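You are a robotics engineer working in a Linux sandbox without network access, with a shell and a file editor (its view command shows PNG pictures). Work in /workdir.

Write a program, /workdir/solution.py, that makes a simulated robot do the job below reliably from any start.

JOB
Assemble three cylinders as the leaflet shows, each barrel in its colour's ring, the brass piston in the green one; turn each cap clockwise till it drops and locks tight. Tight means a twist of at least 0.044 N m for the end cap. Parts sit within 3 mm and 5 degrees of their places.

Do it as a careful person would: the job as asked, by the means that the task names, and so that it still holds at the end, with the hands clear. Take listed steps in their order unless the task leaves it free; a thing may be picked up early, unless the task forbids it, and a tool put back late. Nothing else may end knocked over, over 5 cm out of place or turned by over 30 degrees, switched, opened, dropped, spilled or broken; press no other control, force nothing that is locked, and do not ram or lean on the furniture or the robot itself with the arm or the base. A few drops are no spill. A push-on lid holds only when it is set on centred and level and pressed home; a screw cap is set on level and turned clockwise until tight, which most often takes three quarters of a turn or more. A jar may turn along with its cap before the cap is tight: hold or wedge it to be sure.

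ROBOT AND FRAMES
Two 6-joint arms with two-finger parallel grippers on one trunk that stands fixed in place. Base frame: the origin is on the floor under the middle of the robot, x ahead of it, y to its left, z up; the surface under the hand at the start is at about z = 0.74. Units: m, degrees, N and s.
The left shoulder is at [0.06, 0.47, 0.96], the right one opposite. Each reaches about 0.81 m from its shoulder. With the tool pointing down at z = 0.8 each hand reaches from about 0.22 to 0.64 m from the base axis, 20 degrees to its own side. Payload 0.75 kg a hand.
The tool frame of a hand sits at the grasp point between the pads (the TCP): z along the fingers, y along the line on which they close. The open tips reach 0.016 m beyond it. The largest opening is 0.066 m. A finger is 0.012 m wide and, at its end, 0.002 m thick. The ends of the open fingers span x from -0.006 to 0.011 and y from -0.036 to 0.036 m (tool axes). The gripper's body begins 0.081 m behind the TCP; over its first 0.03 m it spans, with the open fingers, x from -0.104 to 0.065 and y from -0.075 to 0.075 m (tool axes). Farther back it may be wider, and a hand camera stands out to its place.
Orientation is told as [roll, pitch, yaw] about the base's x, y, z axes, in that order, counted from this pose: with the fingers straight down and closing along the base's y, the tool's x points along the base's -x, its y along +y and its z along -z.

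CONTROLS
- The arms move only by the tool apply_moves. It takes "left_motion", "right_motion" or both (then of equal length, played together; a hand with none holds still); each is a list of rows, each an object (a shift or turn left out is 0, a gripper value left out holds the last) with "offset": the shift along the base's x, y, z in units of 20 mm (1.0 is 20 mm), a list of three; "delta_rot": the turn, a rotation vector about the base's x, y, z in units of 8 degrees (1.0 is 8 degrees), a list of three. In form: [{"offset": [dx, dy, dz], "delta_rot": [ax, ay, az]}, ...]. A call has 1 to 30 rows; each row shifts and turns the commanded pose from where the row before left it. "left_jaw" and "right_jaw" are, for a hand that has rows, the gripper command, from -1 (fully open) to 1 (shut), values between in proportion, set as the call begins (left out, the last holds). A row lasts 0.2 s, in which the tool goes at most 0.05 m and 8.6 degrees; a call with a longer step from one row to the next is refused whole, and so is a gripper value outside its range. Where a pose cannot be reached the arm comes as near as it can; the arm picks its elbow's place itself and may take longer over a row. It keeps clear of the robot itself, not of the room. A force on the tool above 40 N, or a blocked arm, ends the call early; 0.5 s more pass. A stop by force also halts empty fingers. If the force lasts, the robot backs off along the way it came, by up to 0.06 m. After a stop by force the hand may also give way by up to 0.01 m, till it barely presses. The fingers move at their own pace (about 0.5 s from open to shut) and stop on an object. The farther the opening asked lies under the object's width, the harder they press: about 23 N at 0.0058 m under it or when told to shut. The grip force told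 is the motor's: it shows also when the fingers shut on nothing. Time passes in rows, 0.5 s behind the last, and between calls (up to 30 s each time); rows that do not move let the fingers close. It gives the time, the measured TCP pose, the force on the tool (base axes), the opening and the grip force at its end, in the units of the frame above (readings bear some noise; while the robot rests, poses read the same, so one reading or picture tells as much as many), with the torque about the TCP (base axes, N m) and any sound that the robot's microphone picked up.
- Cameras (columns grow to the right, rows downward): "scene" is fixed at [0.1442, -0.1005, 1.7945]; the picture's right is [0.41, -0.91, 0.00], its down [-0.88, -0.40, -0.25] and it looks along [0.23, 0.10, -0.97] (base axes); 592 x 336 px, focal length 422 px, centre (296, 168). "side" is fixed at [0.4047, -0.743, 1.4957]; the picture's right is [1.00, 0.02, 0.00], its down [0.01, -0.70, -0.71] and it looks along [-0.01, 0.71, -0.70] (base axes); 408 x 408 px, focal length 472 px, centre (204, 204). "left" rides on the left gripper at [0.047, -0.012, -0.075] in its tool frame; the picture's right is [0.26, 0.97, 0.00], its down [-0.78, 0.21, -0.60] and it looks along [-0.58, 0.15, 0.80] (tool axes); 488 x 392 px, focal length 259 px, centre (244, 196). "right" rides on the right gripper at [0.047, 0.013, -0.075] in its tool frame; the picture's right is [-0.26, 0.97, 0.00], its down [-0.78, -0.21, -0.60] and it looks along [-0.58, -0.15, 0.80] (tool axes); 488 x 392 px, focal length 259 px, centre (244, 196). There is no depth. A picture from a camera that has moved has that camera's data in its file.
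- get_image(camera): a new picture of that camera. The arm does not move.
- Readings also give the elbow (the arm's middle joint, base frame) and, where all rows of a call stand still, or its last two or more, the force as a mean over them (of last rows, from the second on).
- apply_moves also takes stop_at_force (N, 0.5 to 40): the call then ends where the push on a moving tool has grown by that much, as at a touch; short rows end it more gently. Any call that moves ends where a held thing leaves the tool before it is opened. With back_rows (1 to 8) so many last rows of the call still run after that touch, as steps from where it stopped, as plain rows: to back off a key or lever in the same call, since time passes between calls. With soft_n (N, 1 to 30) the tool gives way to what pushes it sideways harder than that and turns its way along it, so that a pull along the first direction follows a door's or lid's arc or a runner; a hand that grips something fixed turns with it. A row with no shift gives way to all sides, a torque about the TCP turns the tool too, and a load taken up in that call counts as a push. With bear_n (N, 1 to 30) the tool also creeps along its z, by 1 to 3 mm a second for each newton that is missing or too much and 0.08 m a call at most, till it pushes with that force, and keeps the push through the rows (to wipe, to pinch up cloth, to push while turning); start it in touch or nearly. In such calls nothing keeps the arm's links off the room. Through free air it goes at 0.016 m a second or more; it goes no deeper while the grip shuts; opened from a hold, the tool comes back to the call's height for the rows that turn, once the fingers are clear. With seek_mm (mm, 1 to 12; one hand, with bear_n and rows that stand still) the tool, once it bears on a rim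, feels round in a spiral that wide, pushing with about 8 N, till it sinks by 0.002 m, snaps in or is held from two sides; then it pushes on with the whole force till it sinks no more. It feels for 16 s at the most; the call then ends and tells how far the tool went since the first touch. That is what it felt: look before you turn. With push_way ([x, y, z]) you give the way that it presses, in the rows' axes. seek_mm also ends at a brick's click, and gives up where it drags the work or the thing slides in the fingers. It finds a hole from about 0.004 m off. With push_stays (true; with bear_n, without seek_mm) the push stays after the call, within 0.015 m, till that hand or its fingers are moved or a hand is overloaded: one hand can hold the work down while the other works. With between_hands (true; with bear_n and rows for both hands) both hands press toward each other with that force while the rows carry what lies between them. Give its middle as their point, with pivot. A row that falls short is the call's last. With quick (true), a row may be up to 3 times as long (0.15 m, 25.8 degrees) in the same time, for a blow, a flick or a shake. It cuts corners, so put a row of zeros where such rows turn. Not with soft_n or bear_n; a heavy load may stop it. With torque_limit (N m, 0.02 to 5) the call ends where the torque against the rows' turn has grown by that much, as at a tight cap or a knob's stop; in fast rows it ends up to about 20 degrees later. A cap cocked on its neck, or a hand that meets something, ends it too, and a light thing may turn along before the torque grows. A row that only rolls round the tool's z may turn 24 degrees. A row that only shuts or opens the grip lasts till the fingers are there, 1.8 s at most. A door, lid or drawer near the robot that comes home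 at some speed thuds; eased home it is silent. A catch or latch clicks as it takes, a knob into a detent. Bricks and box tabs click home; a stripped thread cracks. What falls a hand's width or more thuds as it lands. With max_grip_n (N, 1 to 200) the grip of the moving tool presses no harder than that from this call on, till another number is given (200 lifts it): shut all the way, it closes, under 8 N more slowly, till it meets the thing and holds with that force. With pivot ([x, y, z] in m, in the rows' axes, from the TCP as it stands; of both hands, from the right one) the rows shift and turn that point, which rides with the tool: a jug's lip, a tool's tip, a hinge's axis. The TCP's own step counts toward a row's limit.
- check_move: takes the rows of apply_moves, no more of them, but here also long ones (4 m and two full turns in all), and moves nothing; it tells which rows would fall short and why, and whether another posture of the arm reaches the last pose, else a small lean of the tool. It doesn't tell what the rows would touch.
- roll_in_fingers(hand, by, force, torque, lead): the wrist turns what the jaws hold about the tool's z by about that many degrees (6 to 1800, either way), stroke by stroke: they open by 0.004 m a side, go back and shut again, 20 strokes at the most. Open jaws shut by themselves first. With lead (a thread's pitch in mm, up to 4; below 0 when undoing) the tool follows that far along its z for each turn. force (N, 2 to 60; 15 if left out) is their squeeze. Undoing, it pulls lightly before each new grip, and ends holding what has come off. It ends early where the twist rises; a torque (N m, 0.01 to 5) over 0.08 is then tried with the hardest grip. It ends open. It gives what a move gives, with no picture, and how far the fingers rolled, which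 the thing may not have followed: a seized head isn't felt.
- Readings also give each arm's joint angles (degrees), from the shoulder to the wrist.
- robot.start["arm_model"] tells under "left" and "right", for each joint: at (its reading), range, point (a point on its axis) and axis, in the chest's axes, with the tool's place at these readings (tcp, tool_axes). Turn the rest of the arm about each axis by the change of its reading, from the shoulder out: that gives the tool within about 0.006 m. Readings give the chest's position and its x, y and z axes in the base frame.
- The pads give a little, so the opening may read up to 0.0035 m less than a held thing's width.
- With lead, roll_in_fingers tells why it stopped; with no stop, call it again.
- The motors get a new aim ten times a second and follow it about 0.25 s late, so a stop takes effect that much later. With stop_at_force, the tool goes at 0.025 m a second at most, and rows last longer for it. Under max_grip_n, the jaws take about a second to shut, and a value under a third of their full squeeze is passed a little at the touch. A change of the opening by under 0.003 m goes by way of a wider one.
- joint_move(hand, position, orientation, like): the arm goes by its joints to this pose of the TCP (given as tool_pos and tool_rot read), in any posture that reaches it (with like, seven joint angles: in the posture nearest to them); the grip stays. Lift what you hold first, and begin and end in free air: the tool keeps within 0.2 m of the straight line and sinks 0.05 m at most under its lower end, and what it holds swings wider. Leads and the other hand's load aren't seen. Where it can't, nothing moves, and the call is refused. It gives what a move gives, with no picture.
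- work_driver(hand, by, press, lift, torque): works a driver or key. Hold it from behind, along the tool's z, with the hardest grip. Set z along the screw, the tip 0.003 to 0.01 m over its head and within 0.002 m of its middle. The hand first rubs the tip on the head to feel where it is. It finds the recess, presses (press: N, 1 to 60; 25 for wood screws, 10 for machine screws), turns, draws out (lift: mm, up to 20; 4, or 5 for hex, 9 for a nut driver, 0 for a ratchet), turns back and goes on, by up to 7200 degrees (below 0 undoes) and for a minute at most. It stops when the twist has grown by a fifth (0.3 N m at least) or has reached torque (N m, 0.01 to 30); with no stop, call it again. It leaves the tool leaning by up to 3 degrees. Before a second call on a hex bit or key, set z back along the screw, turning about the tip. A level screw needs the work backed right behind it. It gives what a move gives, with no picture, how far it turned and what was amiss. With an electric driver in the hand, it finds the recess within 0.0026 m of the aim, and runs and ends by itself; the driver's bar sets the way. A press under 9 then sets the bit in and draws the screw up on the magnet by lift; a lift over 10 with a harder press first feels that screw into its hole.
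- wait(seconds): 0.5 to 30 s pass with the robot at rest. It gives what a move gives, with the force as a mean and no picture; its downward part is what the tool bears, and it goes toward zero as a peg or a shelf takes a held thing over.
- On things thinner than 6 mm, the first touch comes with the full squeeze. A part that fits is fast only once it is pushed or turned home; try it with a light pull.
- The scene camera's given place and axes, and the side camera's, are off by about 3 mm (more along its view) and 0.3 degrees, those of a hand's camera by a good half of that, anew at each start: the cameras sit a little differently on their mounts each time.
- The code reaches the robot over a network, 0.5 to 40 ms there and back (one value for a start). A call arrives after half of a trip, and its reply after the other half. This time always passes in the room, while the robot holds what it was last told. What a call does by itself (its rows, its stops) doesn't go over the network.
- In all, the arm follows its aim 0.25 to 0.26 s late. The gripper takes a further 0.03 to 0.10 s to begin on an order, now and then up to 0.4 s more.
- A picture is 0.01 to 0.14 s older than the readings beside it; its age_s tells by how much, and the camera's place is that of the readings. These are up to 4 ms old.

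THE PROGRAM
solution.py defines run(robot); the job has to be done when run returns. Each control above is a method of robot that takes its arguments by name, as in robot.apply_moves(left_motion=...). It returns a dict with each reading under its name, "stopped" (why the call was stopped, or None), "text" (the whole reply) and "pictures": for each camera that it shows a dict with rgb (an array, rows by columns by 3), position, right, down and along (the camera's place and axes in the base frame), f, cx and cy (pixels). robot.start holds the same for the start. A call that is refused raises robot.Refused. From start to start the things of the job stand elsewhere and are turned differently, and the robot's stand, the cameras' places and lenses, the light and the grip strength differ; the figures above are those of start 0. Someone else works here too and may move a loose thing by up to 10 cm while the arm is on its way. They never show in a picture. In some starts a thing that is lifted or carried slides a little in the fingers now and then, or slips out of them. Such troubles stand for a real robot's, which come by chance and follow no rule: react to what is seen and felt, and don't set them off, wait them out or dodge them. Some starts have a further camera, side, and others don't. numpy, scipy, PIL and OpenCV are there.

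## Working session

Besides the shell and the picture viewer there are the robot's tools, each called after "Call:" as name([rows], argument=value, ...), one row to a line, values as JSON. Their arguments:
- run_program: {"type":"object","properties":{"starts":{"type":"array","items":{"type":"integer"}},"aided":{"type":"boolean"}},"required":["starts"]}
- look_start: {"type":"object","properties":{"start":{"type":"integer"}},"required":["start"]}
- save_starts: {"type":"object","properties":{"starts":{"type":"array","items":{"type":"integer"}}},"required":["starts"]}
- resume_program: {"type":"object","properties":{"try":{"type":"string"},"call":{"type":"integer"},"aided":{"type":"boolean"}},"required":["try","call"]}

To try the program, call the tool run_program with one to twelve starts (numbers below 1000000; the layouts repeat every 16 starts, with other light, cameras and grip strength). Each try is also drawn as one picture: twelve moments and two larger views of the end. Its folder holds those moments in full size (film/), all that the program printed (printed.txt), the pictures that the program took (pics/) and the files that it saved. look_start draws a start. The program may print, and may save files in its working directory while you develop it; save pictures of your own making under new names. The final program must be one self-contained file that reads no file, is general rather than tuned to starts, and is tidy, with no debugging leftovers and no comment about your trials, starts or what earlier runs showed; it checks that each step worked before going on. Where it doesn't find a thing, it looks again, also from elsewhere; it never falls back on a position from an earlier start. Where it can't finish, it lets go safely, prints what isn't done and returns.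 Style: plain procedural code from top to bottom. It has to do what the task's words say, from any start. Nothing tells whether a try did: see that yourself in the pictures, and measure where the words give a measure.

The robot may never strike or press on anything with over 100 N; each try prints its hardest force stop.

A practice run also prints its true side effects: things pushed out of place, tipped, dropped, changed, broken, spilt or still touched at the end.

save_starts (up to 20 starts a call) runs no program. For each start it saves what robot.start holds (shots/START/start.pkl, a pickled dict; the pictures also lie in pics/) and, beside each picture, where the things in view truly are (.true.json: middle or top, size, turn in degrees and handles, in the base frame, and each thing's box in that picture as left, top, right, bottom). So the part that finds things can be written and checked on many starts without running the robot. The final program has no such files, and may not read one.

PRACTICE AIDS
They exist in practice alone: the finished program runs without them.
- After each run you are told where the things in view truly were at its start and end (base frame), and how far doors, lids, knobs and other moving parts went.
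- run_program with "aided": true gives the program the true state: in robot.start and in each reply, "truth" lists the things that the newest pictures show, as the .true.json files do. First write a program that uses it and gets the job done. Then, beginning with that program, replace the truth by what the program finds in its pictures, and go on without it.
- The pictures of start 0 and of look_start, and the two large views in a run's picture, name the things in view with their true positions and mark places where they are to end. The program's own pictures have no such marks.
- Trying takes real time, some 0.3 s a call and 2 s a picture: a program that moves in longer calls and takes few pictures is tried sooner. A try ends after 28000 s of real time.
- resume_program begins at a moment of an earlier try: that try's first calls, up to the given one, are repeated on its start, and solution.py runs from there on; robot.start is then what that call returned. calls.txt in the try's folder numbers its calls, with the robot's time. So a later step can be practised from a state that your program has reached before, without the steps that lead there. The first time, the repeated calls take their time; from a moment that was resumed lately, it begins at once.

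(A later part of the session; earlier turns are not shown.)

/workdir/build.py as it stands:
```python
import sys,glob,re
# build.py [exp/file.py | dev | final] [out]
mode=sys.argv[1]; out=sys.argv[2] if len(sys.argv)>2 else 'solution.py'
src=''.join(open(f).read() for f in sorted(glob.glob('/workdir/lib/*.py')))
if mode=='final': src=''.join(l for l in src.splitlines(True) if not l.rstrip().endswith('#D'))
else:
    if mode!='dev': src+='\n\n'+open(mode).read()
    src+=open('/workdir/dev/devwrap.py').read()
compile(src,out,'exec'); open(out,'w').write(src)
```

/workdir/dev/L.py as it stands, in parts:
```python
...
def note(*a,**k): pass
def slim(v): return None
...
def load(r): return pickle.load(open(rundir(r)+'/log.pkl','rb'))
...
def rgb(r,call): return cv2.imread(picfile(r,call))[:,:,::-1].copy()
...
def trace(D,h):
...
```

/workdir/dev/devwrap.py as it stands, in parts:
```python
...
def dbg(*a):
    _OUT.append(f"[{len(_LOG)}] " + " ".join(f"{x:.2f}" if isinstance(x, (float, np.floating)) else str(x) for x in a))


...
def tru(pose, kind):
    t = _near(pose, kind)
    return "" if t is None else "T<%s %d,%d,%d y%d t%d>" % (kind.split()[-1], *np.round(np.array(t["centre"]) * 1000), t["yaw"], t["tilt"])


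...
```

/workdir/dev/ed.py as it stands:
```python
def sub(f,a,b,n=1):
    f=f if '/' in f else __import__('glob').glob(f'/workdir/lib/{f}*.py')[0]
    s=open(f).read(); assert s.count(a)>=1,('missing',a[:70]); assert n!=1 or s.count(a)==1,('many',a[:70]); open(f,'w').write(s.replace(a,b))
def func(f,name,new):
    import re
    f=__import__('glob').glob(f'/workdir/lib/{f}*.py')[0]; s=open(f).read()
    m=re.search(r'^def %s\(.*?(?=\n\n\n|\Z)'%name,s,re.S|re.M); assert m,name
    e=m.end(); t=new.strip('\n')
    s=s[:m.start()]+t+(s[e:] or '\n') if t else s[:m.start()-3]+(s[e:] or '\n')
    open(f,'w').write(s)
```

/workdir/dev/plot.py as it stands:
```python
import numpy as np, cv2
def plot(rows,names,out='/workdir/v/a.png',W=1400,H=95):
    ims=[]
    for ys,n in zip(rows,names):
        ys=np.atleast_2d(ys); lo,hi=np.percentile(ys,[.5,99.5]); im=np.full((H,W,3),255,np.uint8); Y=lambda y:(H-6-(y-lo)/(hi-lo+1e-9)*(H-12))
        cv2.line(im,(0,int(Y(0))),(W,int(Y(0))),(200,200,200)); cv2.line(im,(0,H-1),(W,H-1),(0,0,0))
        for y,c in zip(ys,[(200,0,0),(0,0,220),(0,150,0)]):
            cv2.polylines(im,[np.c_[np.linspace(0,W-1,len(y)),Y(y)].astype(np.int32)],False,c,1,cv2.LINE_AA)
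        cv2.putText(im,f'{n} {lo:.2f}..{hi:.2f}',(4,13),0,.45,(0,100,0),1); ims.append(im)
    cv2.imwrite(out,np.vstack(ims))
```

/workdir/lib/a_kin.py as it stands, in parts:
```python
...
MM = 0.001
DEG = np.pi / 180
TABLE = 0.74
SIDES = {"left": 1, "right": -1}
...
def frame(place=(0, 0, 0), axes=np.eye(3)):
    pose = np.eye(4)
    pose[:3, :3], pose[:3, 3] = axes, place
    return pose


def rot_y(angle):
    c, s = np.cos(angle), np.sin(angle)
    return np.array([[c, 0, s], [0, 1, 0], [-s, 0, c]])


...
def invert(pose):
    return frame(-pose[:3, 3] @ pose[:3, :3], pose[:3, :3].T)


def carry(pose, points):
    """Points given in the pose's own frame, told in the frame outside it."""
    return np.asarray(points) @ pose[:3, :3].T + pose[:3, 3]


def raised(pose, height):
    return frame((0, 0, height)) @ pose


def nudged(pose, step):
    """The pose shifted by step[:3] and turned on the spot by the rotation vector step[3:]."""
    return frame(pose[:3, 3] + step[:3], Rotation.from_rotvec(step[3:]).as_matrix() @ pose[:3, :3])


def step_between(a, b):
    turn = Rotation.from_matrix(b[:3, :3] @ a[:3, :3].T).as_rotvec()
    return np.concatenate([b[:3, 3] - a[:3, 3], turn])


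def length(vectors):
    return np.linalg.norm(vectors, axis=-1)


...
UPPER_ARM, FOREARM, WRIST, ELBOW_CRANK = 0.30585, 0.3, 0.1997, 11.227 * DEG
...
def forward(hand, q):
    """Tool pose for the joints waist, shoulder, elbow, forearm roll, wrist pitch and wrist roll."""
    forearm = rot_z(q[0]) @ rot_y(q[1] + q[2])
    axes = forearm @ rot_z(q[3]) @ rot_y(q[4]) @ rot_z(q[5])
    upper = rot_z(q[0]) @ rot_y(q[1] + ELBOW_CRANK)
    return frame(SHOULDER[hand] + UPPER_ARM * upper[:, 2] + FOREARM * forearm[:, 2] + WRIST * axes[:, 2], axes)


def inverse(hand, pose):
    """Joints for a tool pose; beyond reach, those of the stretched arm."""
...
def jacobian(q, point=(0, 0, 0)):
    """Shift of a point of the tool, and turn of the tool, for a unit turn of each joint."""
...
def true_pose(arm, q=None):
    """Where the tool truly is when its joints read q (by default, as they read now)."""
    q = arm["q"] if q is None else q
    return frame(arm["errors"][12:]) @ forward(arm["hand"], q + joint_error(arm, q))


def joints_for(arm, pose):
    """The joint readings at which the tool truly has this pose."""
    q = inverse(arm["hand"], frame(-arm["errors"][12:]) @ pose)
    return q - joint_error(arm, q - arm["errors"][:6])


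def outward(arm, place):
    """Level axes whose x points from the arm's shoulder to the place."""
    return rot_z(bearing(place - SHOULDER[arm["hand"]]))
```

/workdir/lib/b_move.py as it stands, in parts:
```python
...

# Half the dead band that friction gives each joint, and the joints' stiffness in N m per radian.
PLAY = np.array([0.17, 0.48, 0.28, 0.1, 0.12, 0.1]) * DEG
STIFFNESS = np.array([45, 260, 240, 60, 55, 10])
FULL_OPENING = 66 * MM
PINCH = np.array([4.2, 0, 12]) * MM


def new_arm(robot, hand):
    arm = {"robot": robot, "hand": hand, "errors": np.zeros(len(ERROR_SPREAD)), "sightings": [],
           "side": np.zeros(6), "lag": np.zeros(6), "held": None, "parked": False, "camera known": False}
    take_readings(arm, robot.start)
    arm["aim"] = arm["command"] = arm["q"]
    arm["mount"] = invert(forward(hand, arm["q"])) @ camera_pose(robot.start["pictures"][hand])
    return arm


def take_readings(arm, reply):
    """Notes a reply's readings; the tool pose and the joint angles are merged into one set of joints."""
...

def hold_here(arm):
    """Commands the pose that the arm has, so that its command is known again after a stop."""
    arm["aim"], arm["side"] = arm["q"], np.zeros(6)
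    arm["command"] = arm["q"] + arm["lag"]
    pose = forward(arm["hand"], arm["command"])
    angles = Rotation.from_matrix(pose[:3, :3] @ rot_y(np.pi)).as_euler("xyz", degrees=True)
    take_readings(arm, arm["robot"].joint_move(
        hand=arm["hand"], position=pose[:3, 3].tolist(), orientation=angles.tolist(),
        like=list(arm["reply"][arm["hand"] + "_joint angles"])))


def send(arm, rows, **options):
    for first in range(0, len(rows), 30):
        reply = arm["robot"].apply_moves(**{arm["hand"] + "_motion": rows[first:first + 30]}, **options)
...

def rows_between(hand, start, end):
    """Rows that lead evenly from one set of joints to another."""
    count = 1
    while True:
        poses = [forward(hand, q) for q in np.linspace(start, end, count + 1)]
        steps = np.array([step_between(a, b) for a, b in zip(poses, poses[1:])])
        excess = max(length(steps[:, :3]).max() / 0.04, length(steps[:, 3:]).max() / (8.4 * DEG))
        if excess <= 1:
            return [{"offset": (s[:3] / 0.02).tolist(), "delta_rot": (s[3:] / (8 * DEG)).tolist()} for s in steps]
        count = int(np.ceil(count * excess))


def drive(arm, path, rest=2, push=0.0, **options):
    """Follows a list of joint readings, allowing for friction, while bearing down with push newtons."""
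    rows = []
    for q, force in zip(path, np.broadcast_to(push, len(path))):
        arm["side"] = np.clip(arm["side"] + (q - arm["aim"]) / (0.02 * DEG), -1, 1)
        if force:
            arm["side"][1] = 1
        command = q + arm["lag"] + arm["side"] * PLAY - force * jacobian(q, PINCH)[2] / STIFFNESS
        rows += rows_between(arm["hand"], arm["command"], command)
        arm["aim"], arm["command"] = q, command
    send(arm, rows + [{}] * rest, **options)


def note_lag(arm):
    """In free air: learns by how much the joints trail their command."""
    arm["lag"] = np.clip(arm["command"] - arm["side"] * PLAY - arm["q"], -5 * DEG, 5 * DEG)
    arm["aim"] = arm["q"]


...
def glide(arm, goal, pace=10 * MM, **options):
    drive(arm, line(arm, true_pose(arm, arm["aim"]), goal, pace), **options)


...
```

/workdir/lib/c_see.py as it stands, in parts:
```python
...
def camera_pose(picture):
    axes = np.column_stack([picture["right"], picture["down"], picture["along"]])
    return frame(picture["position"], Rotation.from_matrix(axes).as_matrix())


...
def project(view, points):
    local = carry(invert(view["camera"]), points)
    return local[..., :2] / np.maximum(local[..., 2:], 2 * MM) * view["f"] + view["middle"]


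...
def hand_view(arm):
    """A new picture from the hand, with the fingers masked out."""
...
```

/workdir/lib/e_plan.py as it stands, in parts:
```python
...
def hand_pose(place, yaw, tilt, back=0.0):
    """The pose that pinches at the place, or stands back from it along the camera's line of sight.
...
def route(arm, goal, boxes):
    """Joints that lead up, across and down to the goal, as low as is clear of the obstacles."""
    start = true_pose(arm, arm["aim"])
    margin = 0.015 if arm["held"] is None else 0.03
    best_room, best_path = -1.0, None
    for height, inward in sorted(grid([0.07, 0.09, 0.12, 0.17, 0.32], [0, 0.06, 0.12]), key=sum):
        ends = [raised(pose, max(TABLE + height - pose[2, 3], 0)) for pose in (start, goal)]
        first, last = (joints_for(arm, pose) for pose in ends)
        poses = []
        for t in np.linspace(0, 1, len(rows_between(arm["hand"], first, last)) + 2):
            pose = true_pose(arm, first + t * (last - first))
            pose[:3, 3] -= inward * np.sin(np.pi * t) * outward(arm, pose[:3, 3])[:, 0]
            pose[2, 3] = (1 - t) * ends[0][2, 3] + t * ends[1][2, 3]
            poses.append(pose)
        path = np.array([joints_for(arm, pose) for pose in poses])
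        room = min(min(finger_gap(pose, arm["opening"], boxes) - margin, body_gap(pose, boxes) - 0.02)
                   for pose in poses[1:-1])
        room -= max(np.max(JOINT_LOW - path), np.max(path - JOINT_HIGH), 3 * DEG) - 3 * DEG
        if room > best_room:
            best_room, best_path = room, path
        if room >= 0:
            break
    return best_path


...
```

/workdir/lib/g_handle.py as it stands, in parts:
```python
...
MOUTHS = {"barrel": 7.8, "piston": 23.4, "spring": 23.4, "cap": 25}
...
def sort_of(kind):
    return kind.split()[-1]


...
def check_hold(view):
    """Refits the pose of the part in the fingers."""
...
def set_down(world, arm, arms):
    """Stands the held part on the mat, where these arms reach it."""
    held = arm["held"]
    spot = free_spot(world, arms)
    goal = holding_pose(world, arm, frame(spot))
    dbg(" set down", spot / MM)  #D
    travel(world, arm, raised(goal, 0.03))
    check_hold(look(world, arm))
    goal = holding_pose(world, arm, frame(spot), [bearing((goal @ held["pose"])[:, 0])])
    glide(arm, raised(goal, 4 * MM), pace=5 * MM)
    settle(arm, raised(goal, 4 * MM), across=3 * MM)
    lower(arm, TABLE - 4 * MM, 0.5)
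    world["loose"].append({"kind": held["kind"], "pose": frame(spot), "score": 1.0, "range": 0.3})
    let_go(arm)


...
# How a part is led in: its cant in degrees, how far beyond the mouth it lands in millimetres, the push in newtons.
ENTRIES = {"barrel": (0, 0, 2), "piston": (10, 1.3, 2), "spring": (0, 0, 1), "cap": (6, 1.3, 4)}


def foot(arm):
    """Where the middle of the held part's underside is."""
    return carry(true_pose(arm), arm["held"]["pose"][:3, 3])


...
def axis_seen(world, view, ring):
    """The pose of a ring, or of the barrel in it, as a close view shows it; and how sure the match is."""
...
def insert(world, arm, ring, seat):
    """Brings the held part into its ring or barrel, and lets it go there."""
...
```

```bash
cd /workdir/dev && for r in 022 023 024 025 026; do echo $r $(wc -l < ../runs/${r}_start0/calls.txt) $(head -c 300 ../runs/${r}_start0/dbg.txt | tr '\n' ' '); done; python3 - <<'E'
from L import *
from plot import plot
T=trace(load('023_start0'),'right')[5:]
C=np.array([t['c'] for t in T])/DEG; Q=np.array([t['q'] for t in T])/DEG
print(len(T))
plot([[C[:,j]-np.median(C[:,j]),Q[:,j]-np.median(C[:,j])] for j in range(6)],'waist sh el fr wp wr'.split(),H=130)
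E
```

```text
022 122 [16] wait 26.60 [16] 0 0.01 0.02 0.02 0.03 0.03 0.04 0.04 0.05 0.05 0.05 [16] 1 0.02 0.06 0.05 0.08 0.09 0.09 0.10 0.12 0.13 0.13 [16] 2 -0.06 -0.08 -0.08 -0.14 -0.16 -0.17 -0.22 -0.25 -0.27 -0.28 [16] 3 0.00 0.01 0.00 0.01 0.01 0.01 0.01 0.01 0.01 0.01 [16]
023 122 [30] roll .2 34.00 [30] 5 -0.20 -0.17 -0.36 -0.56 -0.15 -0.29 -0.49 -0.08 -0.28 -0.37 -0.12 -0.32 -0.52 -0.22 -0.42 -0.18 -0.38 -0.46 -0.59 -0.46 -0.56 -0.35 -0.55 -0.09 [42] wrist .1 dither 1.3 42.90 [42] 3 -0.20 -0.07 -0.32 -0.46 -0.16 -0.11 -0.41 -0.45 -0.57 -0.33 -0.38 -0.10 [42] 4 -0.0
024 124 [20] wrist .1 {'soft_n': 30} 26.60 [20] 3 -0.10 -0.20 -0.30 -0.26 -0.36 -0.47 -0.58 -0.48 -0.58 -0.68 -0.77 -0.31 -0.43 -0.31 [20] 4 -0.08 -0.30 -0.40 -0.42 -0.52 -0.60 -0.70 -0.09 -0.18 -0.28 -0.38 -0.61 -0.72 -0.30 [34] wrist .1 {'stop_at_force': 40} 36.70 [34] 3 -0.41 -0.50 -0.60 -0.69 -
025 142 [20] up 1.5 29.40 [20] 1 0.03 0.08 0.06 0.08 0.09 0.09 0.09 0.09 0.10 0.12 0.14 0.16 0.14 0.16 [20] 3 -0.10 -0.19 -0.28 -0.44 -0.50 -0.59 -0.50 -0.59 -0.69 -0.79 -0.31 -0.38 -0.28 -0.35 [20] 4 -0.08 -0.25 -0.40 -0.31 -0.41 -0.55 0.09 -0.02 -0.08 -0.23 -0.49 -0.72 -0.37 -0.49
026 235 [5] scene jig 0.83 [466.77 -77.01 753.99] 0.34 [8] jig left 0.93 [14.34 -4.95 -7.53 -0.29 -3.86 -2.24] [12] jig left 0.93 [-0.74 -7.6 3.17 0.61 0.31 0.14] [16] jig right 0.97 [12.38 -7.11 -5.07 -1.66 -1.53 2.33] [20] jig right 0.94 [-0.37 2.73 5.38 0.21 0.04 0.05] [20]
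115
```

View /workdir/v/a.png

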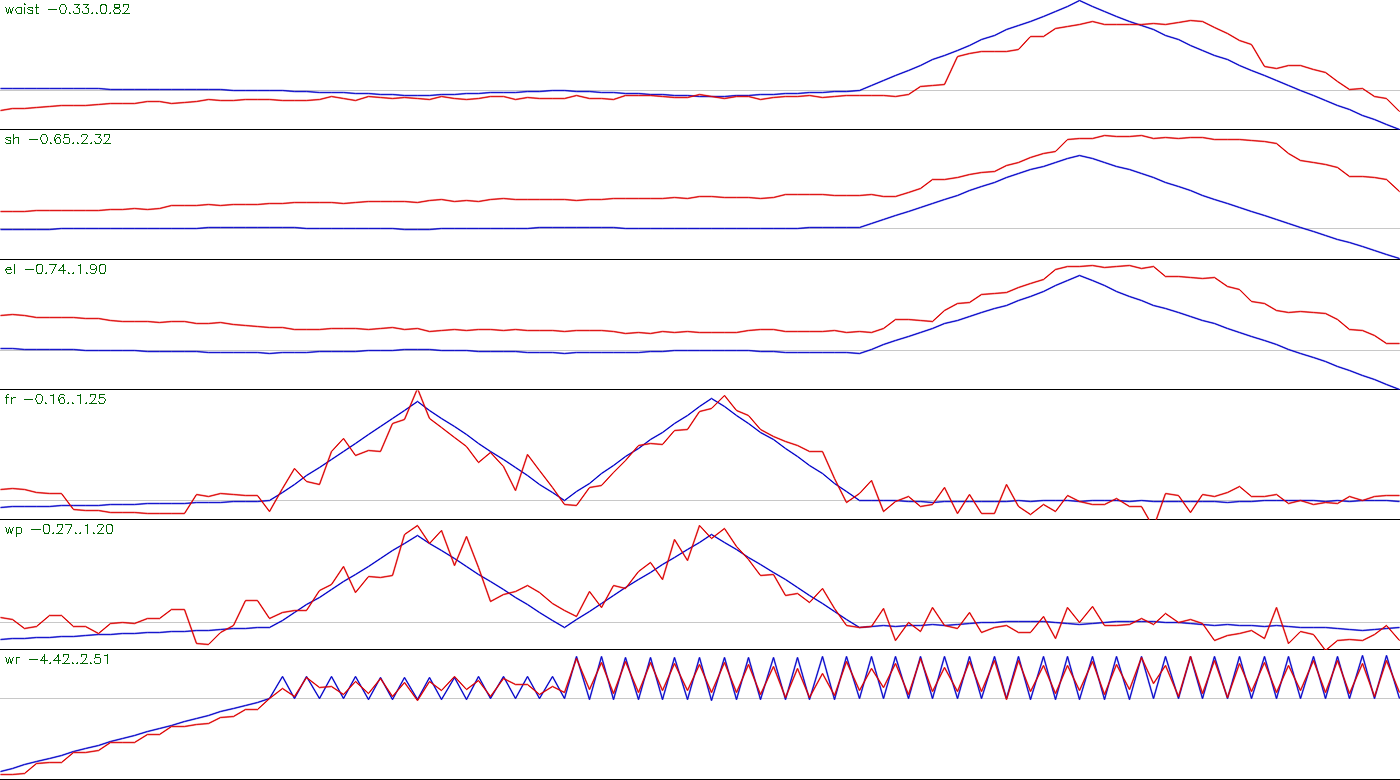

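```bash
cd /workdir/dev && cat > t20.py <<'E'
from L import *
from plot import plot
F=rot_y(np.pi)
for r in ('022_start0','024_start0','025_start0'):
    T=trace(load(r),'right')[5:]
    Rs=Rotation.from_matrix([forward('right',np.r_[t['c'][:3],t['q'][3:]])[:3,:3] for t in T])
    Rc=Rotation.from_matrix([forward('right',t['c'])[:3,:3] for t in T])
    if r[:3]=='022':
        E=(Rs*Rotation.from_matrix(F)).as_euler('xyz',degrees=True); Ec=(Rc*Rotation.from_matrix(F)).as_euler('xyz',degrees=True)
        P=np.array([forward('right',t['q'])[:3,3] for t in T])/MM; Pc=np.array([forward('right',t['c'])[:3,3] for t in T])/MM
        print(np.median(Ec,0), np.median([t['c'] for t in T],0)/DEG)
        plot([[Ec[:,j]-np.median(Ec[:,j]),E[:,j]-np.median(Ec[:,j])] for j in range(3)]+[[Pc[:,j]-np.median(Pc[:,j]),P[:,j]-np.median(P[:,j])] for j in range(3)],'r p y X Y Z'.split(),H=130)
E
python3 t20.py; cut -c1-60 ../runs/022_start0/dbg.txt | grep '[a-z]'
```

```text
[   1.45   17.07 -138.39] [  44.78   24.55   92.94   -3.48   44.72 -174.42]
[16] wait 26.60
[26] still 33.80
[42] step wrist .1 45.40
[58] back wrist .1 57.00
[70] back wrist .3 slow 80.10
[76] wait 86.20
[92] big .1 97.80
[116] big -.1 115.60
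[122] wait 130.70
```

View /workdir/v/a.png

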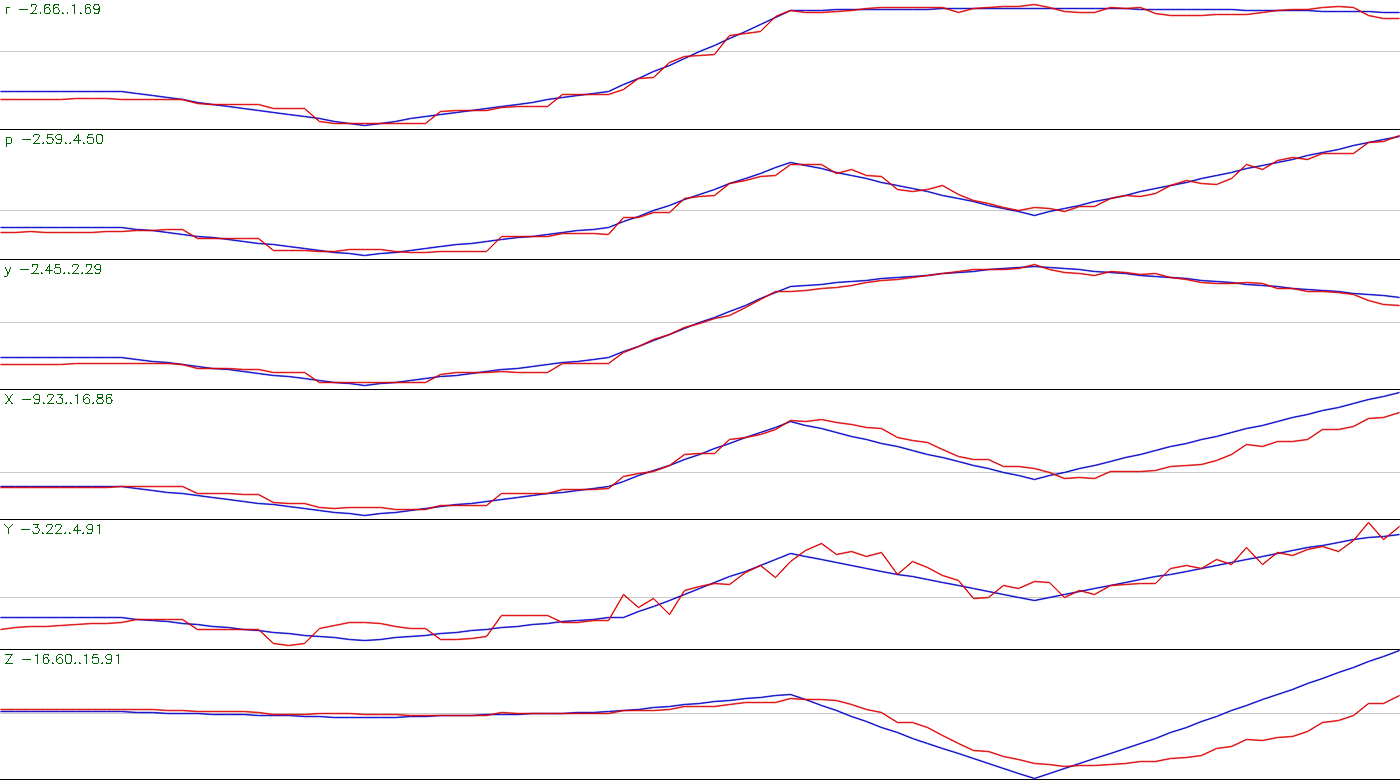

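```bash
cd /workdir && cp -r lib lib_old2 && cat > /tmp/p.py <<'E'
import sys; sys.path.insert(0,'/workdir/dev')
from ed import *
sub('b','''    arm["aim"] = arm["command"] = arm["q"]
''','''    arm["aim"], arm["command"] = arm["q"], forward(hand, arm["q"])
''')
func('b','hold_here','''
def hold_here(arm):
    """Commands the pose that the arm has, so that its command is known again after a stop."""
    arm["aim"], arm["side"] = arm["q"], np.zeros(6)
    arm["command"] = forward(arm["hand"], arm["q"] + arm["lag"])
    angles = Rotation.from_matrix(arm["command"][:3, :3] @ rot_y(np.pi)).as_euler("xyz", degrees=True)
    try:
        take_readings(arm, arm["robot"].joint_move(
            hand=arm["hand"], position=arm["command"][:3, 3].tolist(), orientation=angles.tolist(),
            like=list(arm["reply"][arm["hand"] + "_joint angles"])))
    except arm["robot"].Refused:
        arm["command"] = forward(arm["hand"], arm["q"])
''')
func('b','rows_between','''
def poses_between(hand, start, end):
    """Poses, at most one row apart, that lead evenly from one set of joints to another."""
    count = 1
    while True:
        poses = [forward(hand, q) for q in np.linspace(start, end, count + 1)]
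        steps = np.array([step_between(a, b) for a, b in zip(poses, poses[1:])])
        excess = max(length(steps[:, :3]).max() / 0.04, length(steps[:, 3:]).max() / (8.4 * DEG))
        if excess <= 1:
            return poses[1:]
        count = int(np.ceil(count * excess))


def row(arm, step):
    """The row that moves the arm's command by a step, rounded as the robot would round it."""
    step = np.round(step / ROW_UNITS / 0.005) * 0.005
    arm["command"] = nudged(arm["command"], step * ROW_UNITS)
    return {"offset": step[:3].tolist(), "delta_rot": step[3:].tolist()}
''')
sub('b','''        rows += rows_between(arm["hand"], arm["command"], command)
        arm["aim"], arm["command"] = q, command
''','''        rows += [row(arm, step_between(arm["command"], pose))
                 for pose in poses_between(arm["hand"], inverse(arm["hand"], arm["command"]), command)]
        arm["aim"] = q
''')
sub('b','np.clip(arm["command"] - arm["side"]','np.clip(inverse(arm["hand"], arm["command"]) - arm["side"]')
sub('b','FULL_OPENING = 66 * MM\n','FULL_OPENING = 66 * MM\nROW_UNITS = np.repeat([20 * MM, 8 * DEG], 3)\n')
sub('e','len(rows_between(','len(poses_between(')
E
python3 /tmp/p.py && cat > exp/x1.py <<'E'
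def run(robot):
    arm=new_arm(robot,'right'); hold_here(arm); note_lag(arm)
    goal=hand_pose(np.array([0.467,-0.158,0.80]),-100*DEG,-20*DEG)
    drive(arm,[joints_for(arm,raised(goal,.1))]); note_lag(arm); glide(arm,goal); note_lag(arm)
    ax=outward(arm,goal[:3,3])
    def shot(tag):
        robot.get_image(camera='right'); note(tag)
    shot('0')
    for i in range(10):
        q=inverse('right',arm['command']); q[4]+=.1*DEG
        send(arm,[row(arm,step_between(arm['command'],forward('right',q))),{},{}]); shot('wrist')
    for name,w,n in (('in',-ax[:,0]*.4,14),('out',ax[:,0]*.4,14),('tan',ax[:,1]*.4,10),('-tan',-ax[:,1]*.4,14)):
        for i in range(n):
            send(arm,[row(arm,np.r_[w*MM,0,0,0]),{},{}]); shot(name)
E
python3 build.py exp/x1.py
```

```text
(no output)
```

Call:
run_program(starts=[0], aided=true)

```text
start 0: the program ran to its end; ended at 78 s after 128 calls; force stops 0; side effects: none; picture: runs/027_start0/film.png
truly, at the start (base frame, m): wide-bore barrel middle [0.414, 0.263, 0.752], turned 66.0 degrees; large piston middle [0.331, -0.089, 0.751], turned -131.0 degrees; coil spring middle [0.522, -0.215, 0.748], turned 28.0 degrees; narrow-bore barrel middle [0.373, 0.155, 0.752], turned 6.0 degrees; small piston middle [0.389, -0.115, 0.751], turned -68.0 degrees; coil spring middle [0.65, -0.359, 0.748], turned 99.0 degrees; wide-bore barrel middle [0.388, 0.06, 0.752], turned 67.0 degrees; large piston middle [0.544, -0.128, 0.751], turned 85.0 degrees; coil spring middle [0.563, -0.186, 0.748], turned -47.0 degrees; end cap middle [0.398, -0.223, 0.764], turned -102.0 degrees; end cap middle [0.386, -0.28, 0.764], turned -67.0 degrees; end cap middle [0.374, -0.337, 0.764], turned -32.0 degrees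; red tape gun middle [0.459, 0.419, 0.769], turned 10.0 degrees; cap stand middle [0.386, -0.28, 0.752], turned -102.0 degrees
truly, at the end (base frame, m): wide-bore barrel middle [0.414, 0.263, 0.752], turned 66.0 degrees; large piston middle [0.331, -0.089, 0.751], turned -131.0 degrees; coil spring middle [0.522, -0.215, 0.748], turned 28.0 degrees; narrow-bore barrel middle [0.373, 0.155, 0.752], turned 6.0 degrees; small piston middle [0.389, -0.115, 0.751], turned -68.0 degrees; coil spring middle [0.65, -0.359, 0.748], turned 99.0 degrees; wide-bore barrel middle [0.388, 0.06, 0.752], turned 67.0 degrees; large piston middle [0.544, -0.128, 0.751], turned 85.0 degrees; coil spring middle [0.563, -0.186, 0.748], turned -47.0 degrees; end cap middle [0.398, -0.223, 0.764], turned -102.0 degrees; end cap middle [0.386, -0.28, 0.764], turned -67.0 degrees; end cap middle [0.374, -0.337, 0.764], turned -32.0 degrees; cap stand middle [0.386, -0.28, 0.752], turned -102.0 degrees; small parts tray middle [0.52, -0.325, 0.744], turned -90.0 degrees; leaflet middle [0.735, -0.088, 0.873], turned -92.0 degrees; red tape gun middle [0.459, 0.419, 0.769], turned 10.0 degrees
calls 128 real 45 cpu 1
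```

```bash
cd /workdir/dev && cat > t21.py <<'E'
from L import *
from plot import plot
r='027_start0'; D=load(r); T={t['i']:t for t in trace(D,'right')}
mount=invert(forward('right',(lambda a:(take_readings(a,D['start']),a['q'])[1])({'hand':'right'})))@camera_pose(D['start']['pictures']['right'])
S=[];R=[];C=[];g0=None
for n in D['notes']:
    c=n['call']; g=cv2.cvtColor(rgb(r,c),cv2.COLOR_RGB2GRAY); t=T[c-1]; p=D['log'][c-1][2]['pictures']['right']
    v=dict(f=p['f'],middle=np.array([p['cx'],p['cy']]))
    if g0 is None:
        g0=g; cam=forward('right',t['q'])@mount; X=carry(cam,(0,0,.115)); camc=forward('right',t['c'])@mount; Xc=carry(camc,(0,0,.115)); W=np.float32([[1,0,194],[0,1,146]])
    _,W=cv2.findTransformECC(g0[146:226,194:294],g,W,cv2.MOTION_TRANSLATION); S.append(W[:,2]-(194,146))
    R.append(project(dict(v,camera=forward('right',t['q'])@mount),X)-v['middle']); C.append(project(dict(v,camera=forward('right',t['c'])@mount),Xc)-v['middle'])
S,R,C=(np.array(a)*115/259 for a in (S,R,C))
Q=np.array([T[n['call']-1]['q'] for n in D['notes']])/DEG; K=np.array([T[n['call']-1]['c'] for n in D['notes']])/DEG
plot([[C[:,j],R[:,j],S[:,j]] for j in range(2)]+[[K[:,j]-K[0,j],Q[:,j]-K[0,j]] for j in range(5)],'u v waist sh el fr wp'.split(),H=125)
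E
python3 t21.py
```

```text
(no output)
```

View /workdir/v/a.png

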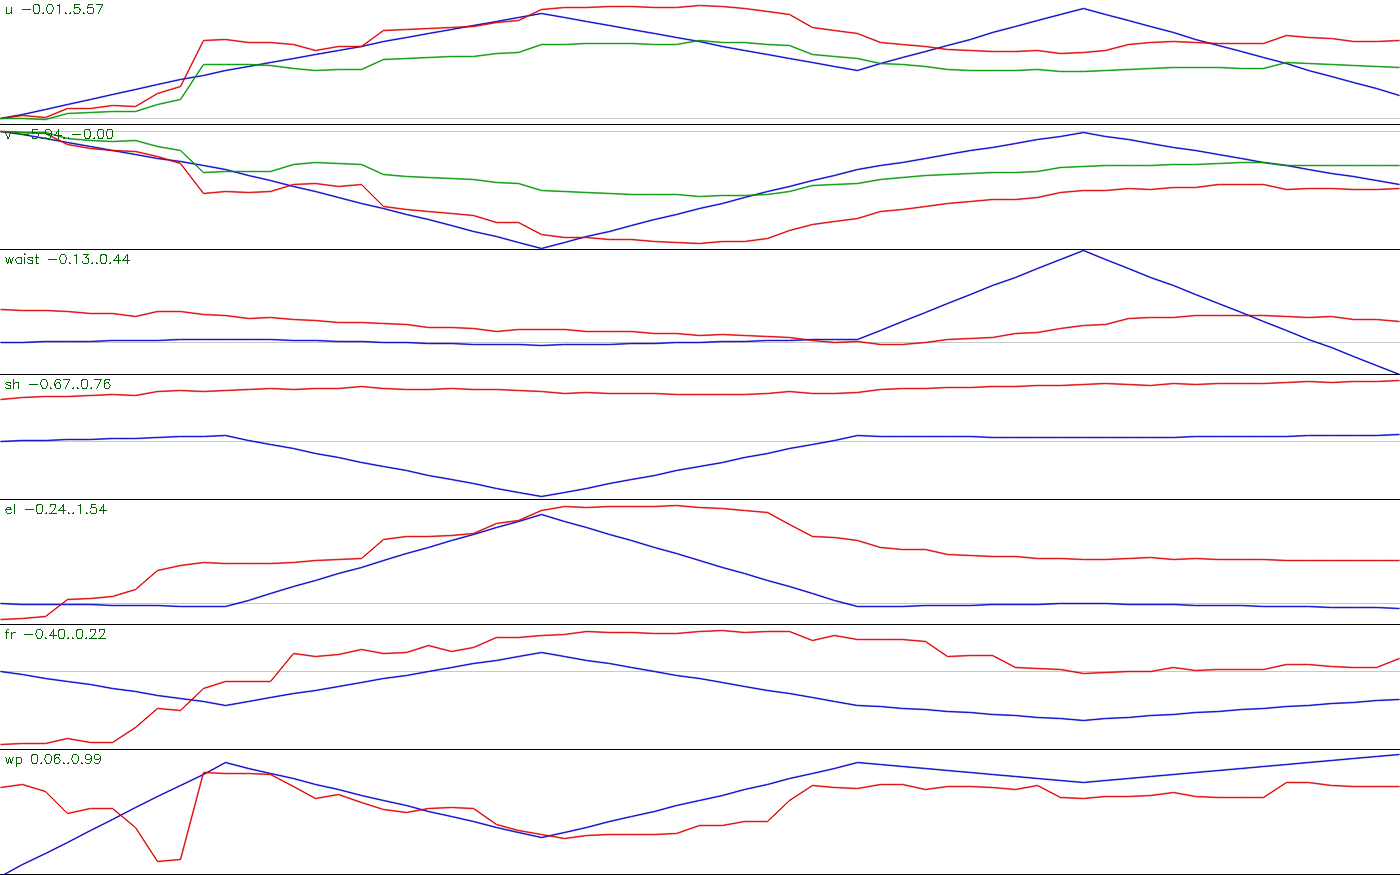

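```bash
cd /workdir/dev && cat > t22.py <<'E'
from L import *
for r in sys.argv[1:]:
  for h in SIDES:
    T=trace(load(r),h); out=[]
    for j in range(6):
        A=[];b=[]
        for p,t in zip(T,T[1:]):
            P=np.vstack([p['c'],t['path']])[:,j]; m=np.nonzero(abs(P-P[-1])>(2.2 if j==1 else 1.2)*DEG)[0]
            if not len(m) or t['r']['stopped'] or abs(t['c']-t['q']).max()>4*DEG: continue
            d=np.diff(P[m[-1]:]); s=np.sign(d.sum())
            if (d*s).min()<-.05*DEG: continue
            A.append([jacobian(t['q'])[2,j] if 0<j<5 else 1,s]); b.append((t['c']-t['q'])[j]/DEG)
        if len(b)<4: out.append('      --      '); continue
        A=np.array(A); x=np.linalg.lstsq(A,b,rcond=None)[0]; out.append('%5.2f %4.2f s%.2f n%-3d'%(*x,np.std(b-A@x),len(b)))
    print(r[-7:],h[0],'|'.join(out))
E
python3 t22.py 021_start0 021_start5 026_start0 020_start16 020_start17 020_start22
```

```text
_start0 l  0.03 0.10 s0.14 n61 | 2.22 0.72 s0.26 n53 | 1.88 0.41 s0.34 n63 | 2.50 0.09 s0.15 n63 | 1.29 0.09 s0.24 n71 |-0.05 0.37 s0.23 n68 
_start0 r  0.04 0.13 s0.51 n67 | 2.30 0.70 s0.49 n111| 1.61 0.42 s0.37 n112| 1.13 0.12 s0.23 n112|-0.46 0.12 s0.31 n129| 0.10 0.30 s0.31 n111
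_start5 l  0.02 0.19 s0.11 n29 | 2.27 0.75 s0.29 n49 | 2.26 0.44 s0.32 n37 | 0.56 0.18 s0.23 n46 | 0.31 0.14 s0.27 n64 |-0.03 0.34 s0.27 n47 
_start5 r -0.02 0.11 s0.12 n30 | 2.30 0.59 s0.38 n37 | 1.69 0.44 s0.37 n31 | 0.79 0.17 s0.45 n35 | 0.26 0.07 s0.25 n48 | 0.16 0.29 s0.43 n36 
_start0 l  0.00 0.17 s0.20 n11 | 1.92 0.61 s0.26 n8  | 1.64 0.38 s0.34 n10 | 2.95 0.21 s0.13 n10 |-0.73 0.08 s0.21 n10 |-0.11 0.40 s0.21 n10 
_start0 r  0.01 0.15 s0.18 n24 | 2.44 0.70 s0.28 n37 | 1.89 0.33 s0.28 n44 | 0.71 0.18 s0.37 n50 | 0.60 0.11 s0.19 n69 | 0.29 0.41 s0.70 n57 
start16 l  0.02 0.11 s0.09 n11 | 2.00 0.53 s0.24 n10 | 1.35 0.21 s0.24 n10 | 1.80 0.15 s0.17 n10 | 3.23 0.08 s0.22 n9  |-0.01 0.38 s0.17 n10 
start16 r -0.04 0.16 s0.12 n10 | 1.79 0.44 s0.13 n7  | 1.47 0.42 s0.16 n9  | 1.43 0.24 s0.12 n8  | 2.69 0.14 s0.13 n9  | 0.02 0.27 s0.16 n9  
start17 l  0.02 0.24 s0.19 n11 | 2.20 0.67 s0.28 n9  | 0.94 0.28 s0.25 n11 | 2.25 0.11 s0.12 n9  | 5.49 -0.03 s0.14 n8  | 0.01 0.33 s0.18 n9  
start17 r  0.00 0.16 s0.12 n10 | 1.98 0.52 s0.18 n8  | 1.31 0.09 s0.36 n9  | 1.83 0.12 s0.20 n8  | 3.42 -0.06 s0.22 n9  |-0.03 0.36 s0.17 n10 
start22 l  0.07 0.11 s0.16 n11 | 2.09 0.59 s0.26 n11 | 1.32 0.21 s0.23 n10 | 2.27 0.06 s0.12 n10 | 2.95 -0.01 s0.16 n9  |-0.10 0.31 s0.20 n9  
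start22 r  0.02 0.16 s0.13 n10 | 1.82 0.53 s0.19 n10 | 2.13 0.54 s0.24 n10 | 2.33 0.21 s0.16 n8  |-0.57 0.18 s0.25 n9  | 0.07 0.26 s0.17 n10 
```

```bash
cd /workdir && python3 - <<'E'
import json,glob
for f in sorted(glob.glob('shots/0/pics/*scene*.true.json')+glob.glob('shots/0/*scene*.true.json'))[:1]:
    d=json.load(open(f)); d=d if isinstance(d,list) else d.get('things',d)
    for t in d: print(t['name'],t.get('size'))
E
cat > /tmp/p.py <<'E'
import sys; sys.path.insert(0,'/workdir/dev')
from ed import *
sub('b','''# Half the dead band that friction gives each joint, and the joints' stiffness in N m per radian.
PLAY = np.array([0.17, 0.48, 0.28, 0.1, 0.12, 0.1]) * DEG
''','''# Half the dead band that friction gives each joint, its droop per metre of lever, its stiffness in N m per radian.
PLAY = np.array([0.14, 0.6, 0.35, 0.12, 0.1, 0.3]) * DEG
DROOP = np.array([0, 2.1, 1.7, 1.8, 1.5, 0]) * DEG
''')
sub('b','"lag": np.zeros(6), ','"wiggle": 1.2 * DEG, ')
sub('b','''def hold_here(arm):''','''def balanced(q, push=0.0):
    """The command under which the joints rest at q while the fingers bear down with push newtons."""
    return q + jacobian(q, PINCH)[2] * (DROOP - push / STIFFNESS)


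def hold_here(arm):''')
sub('b','arm["q"] + arm["lag"])','balanced(arm["q"]))')
sub('b','q + arm["lag"] + arm["side"] * PLAY - force * jacobian(q, PINCH)[2] / STIFFNESS','balanced(q, force) + arm["side"] * PLAY')
sub('b','(0.02 * DEG)','(0.1 * DEG)')
func('b','note_lag','')
func('b','settle','''
def joint_step(arm, miss, point, free):
    """The turns of the free joints that shift a point of the tool by miss[:3], and turn it by miss[3:] if they can."""
    weight = np.array([1, 1, 1, 0.02, 0.02, 0.02])
    turns = np.linalg.lstsq(jacobian(arm["q"], point) * free * weight[:, None], miss * weight, rcond=None)[0]
    return turns * free


def trim(arm, turns, push=12.0):
    """Turns the joints a little, bearing down with push newtons at most; tells whether it bears that hard.

    A joint that has stuck is urged on harder, and one that is to stay is eased. The arm ignores tiny
    orders, so each comes with a small roll of the wrist, to and fro.
    """
    rest, side = balanced(arm["q"]), np.sign(turns)
    urge = inverse(arm["hand"], arm["command"]) - rest
    urge[:3] = (side * np.maximum(side * urge, 0.7 * PLAY))[:3]
    urge[5] = arm["wiggle"] = -arm["wiggle"]
    urge += turns
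    limit = balanced(arm["q"], push)[1] + PLAY[1] - rest[1]
    urge[1] = min(urge[1], limit)
    send(arm, [row(arm, step_between(arm["command"], pose))
               for pose in poses_between(arm["hand"], inverse(arm["hand"], arm["command"]), rest + urge)])
    arm["aim"], arm["side"] = arm["q"], np.zeros(6)
    return urge[1] == limit


def settle(arm, goal, across=0.9 * MM, upward=1.6 * MM, point=PINCH, tries=10):
    """In free air: trims the joints till a point of the tool is where the goal pose has it.

    The big joints move in jerks, so the last millimetres are left to the wrist.
    """
    for _ in range(tries):
        pose = true_pose(arm)
        miss = np.r_[carry(goal, point) - carry(pose, point), step_between(pose, goal)[3:]]
        if length(miss[:2]) < across and abs(miss[2]) < upward and length(miss[3:5]) < DEG + across / WRIST:
            return True
        off = abs(joints_for(arm, goal) - arm["q"]) / DEG
        free = np.array([off[0] > 0.3, abs(miss[2]) > 0.8 * upward or off[2] > 0.8, off[2] > 0.8, 1, 1, 1])
        trim(arm, 0.65 * joint_step(arm, miss, point, free))
    dbg("   unsettled", miss / np.repeat([MM, DEG], 3))  #D
    return False
''')
import re,glob
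for f in glob.glob('/workdir/lib/*.py'):
    s=open(f).read(); open(f,'w').write(re.sub(r' *note_lag\(arm\)\n','',s))
func('g','creep','')
func('g','lower','''
def lower(arm, place, push, sways=()):
    """Lowers the held part's foot to a place, bearing down with push newtons at most; tells whether it got there.

    Where the part comes to stand on something, it is swayed aside by each of these shifts in turn.
    """
    sways, aside, sunk, yaw = list(sways), np.zeros(3), 0.5 * MM, true_pose(arm)
    trail = []  #D
    while foot(arm)[2] > place[2]:
        start = foot(arm)
        miss = np.r_[0.6 * (place + aside - start)[:2], -np.clip(sunk, 0, SINK), 0, 0, step_between(true_pose(arm), yaw)[5]]
        turns = joint_step(arm, miss, arm["held"]["pose"][:3, 3], np.array([0, 1, 0, 1, 1, 1]))
        turns[1] = -SINK / jacobian(arm["q"])[2, 1]
        bearing_down = trim(arm, turns, push)
        sunk = start[2] - foot(arm)[2]
        trail.append(np.r_[(foot(arm) - place) @ outward(arm, place) / MM, bearing_down])  #D
        if bearing_down and sunk < 0.25 * MM:
            if not sways:
                break
            aside = sways.pop(0)
    note("lower", trail=np.array(trail), kind=arm["held"]["kind"])  #D
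    return foot(arm)[2] <= place[2]
''')
sub('g','''

def foot(arm):''','''
SINK = 1.3 * MM


def foot(arm):''')
sub('g','''(6, 1.3, 4)}

SINK''','''(6, 1.3, 4)}
SINK''')
sub('g','lower(arm, TABLE - 4 * MM, 0.5)','lower(arm, spot - (0, 0, 3 * MM), 3)')
E
python3 /tmp/p.py && cat > exp/x.py <<'E'
STEPS=[('green barrel','green'),('brass piston','green'),('spring','green'),('cap','green')]
_rng=np.random.default_rng(1)
TRIALS={'barrel':[(0,0),(5,1.0)],'piston':[(0,0),(12,1.0)],'spring':[(0,0),(7,0.8)],'cap':[(0,0),(4,1.0)]}
DEPTH={'barrel':4.5,'piston':6,'spring':4.5,'cap':2.2}
def peck(arm,mouth,cant,lead,aside):
    held = arm["held"]; sort = sort_of(held["kind"])
    place, axes = mouth[:3, 3], outward(arm, mouth[:3, 3])
    off=axes@np.add((lead,0,0),aside)*MM
    def start(h): return frame(place+off+(0,0,h*MM), axes @ rot_y(-cant * DEG) @ axes.T@mouth[:3,:3]) @ invert(held["pose"])
    glide(arm,start(9),pace=4*MM); v=hand_view(arm); check_hold(v)
    axis,score=axis_seen(W,dict(v,jig=None),'green')
    if score>.5: place=carry(axis,(0,0,MOUTHS[sort]*MM))
    settle(arm,start(6),across=.8*MM,upward=2.5*MM,point=held['pose'][:3,3])
    ok=lower(arm,place+off-(0,0,DEPTH[sort]*MM),5,[-axes[:,0]*MM*s for s in ((0,lead,lead+.5,lead+1) if cant else (0,))])
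    note('peck',sort=sort,cant=cant,aside=aside,ok=ok,place=place,score=score,held=held['pose'],depth=DEPTH[sort],view=slim(v),fits=[('green barrel',axis),(held['kind'],v['tool']@held['pose'])])
    dbg('PECK',sort,cant,np.array(aside),ok,(foot(arm)-place)@axes/MM,tru(mouth,'green barrel'),tru(mouth,held['kind']))
    return ok
_insert=insert
def insert(world,*a):
    global W; W=world; return _insert(world,*a)
def lead_in(arm, mouth, aside):
    sort = sort_of(arm['held']["kind"])
    def up(): glide(arm,raised(true_pose(arm),mouth[2,3]+9*MM-foot(arm)[2]),pace=3*MM)
    for cant,lead in TRIALS[sort]:
        for i in range(12):
            peck(arm,mouth,cant,lead,np.r_[_rng.uniform(-1.2,1.2,2),0]*(i%3>0)); up()
    for i in range(8):
        if peck(arm,mouth,*TRIALS[sort][sort!='cap'],np.r_[_rng.uniform(-.6,.6,2),0]*(i>0)):
            trim(arm,np.zeros(6)); return True
        up()
    raise KeyError('never in')
E
python3 build.py exp/x.py
```

```text
wide-bore barrel [0.04, 0.04, 0.025]
large piston [0.02, 0.02, 0.022]
coil spring [0.015, 0.015, 0.016]
narrow-bore barrel [0.04, 0.04, 0.025]
small piston [0.016, 0.016, 0.022]
coil spring [0.015, 0.015, 0.016]
wide-bore barrel [0.04, 0.04, 0.025]
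large piston [0.02, 0.02, 0.022]
coil spring [0.015, 0.015, 0.016]
end cap [0.04, 0.04, 0.008]
end cap [0.04, 0.04, 0.008]
end cap [0.04, 0.04, 0.008]
red tape gun [0.307, 0.125, 0.058]
cap stand [0.16, 0.044, 0.024]
```

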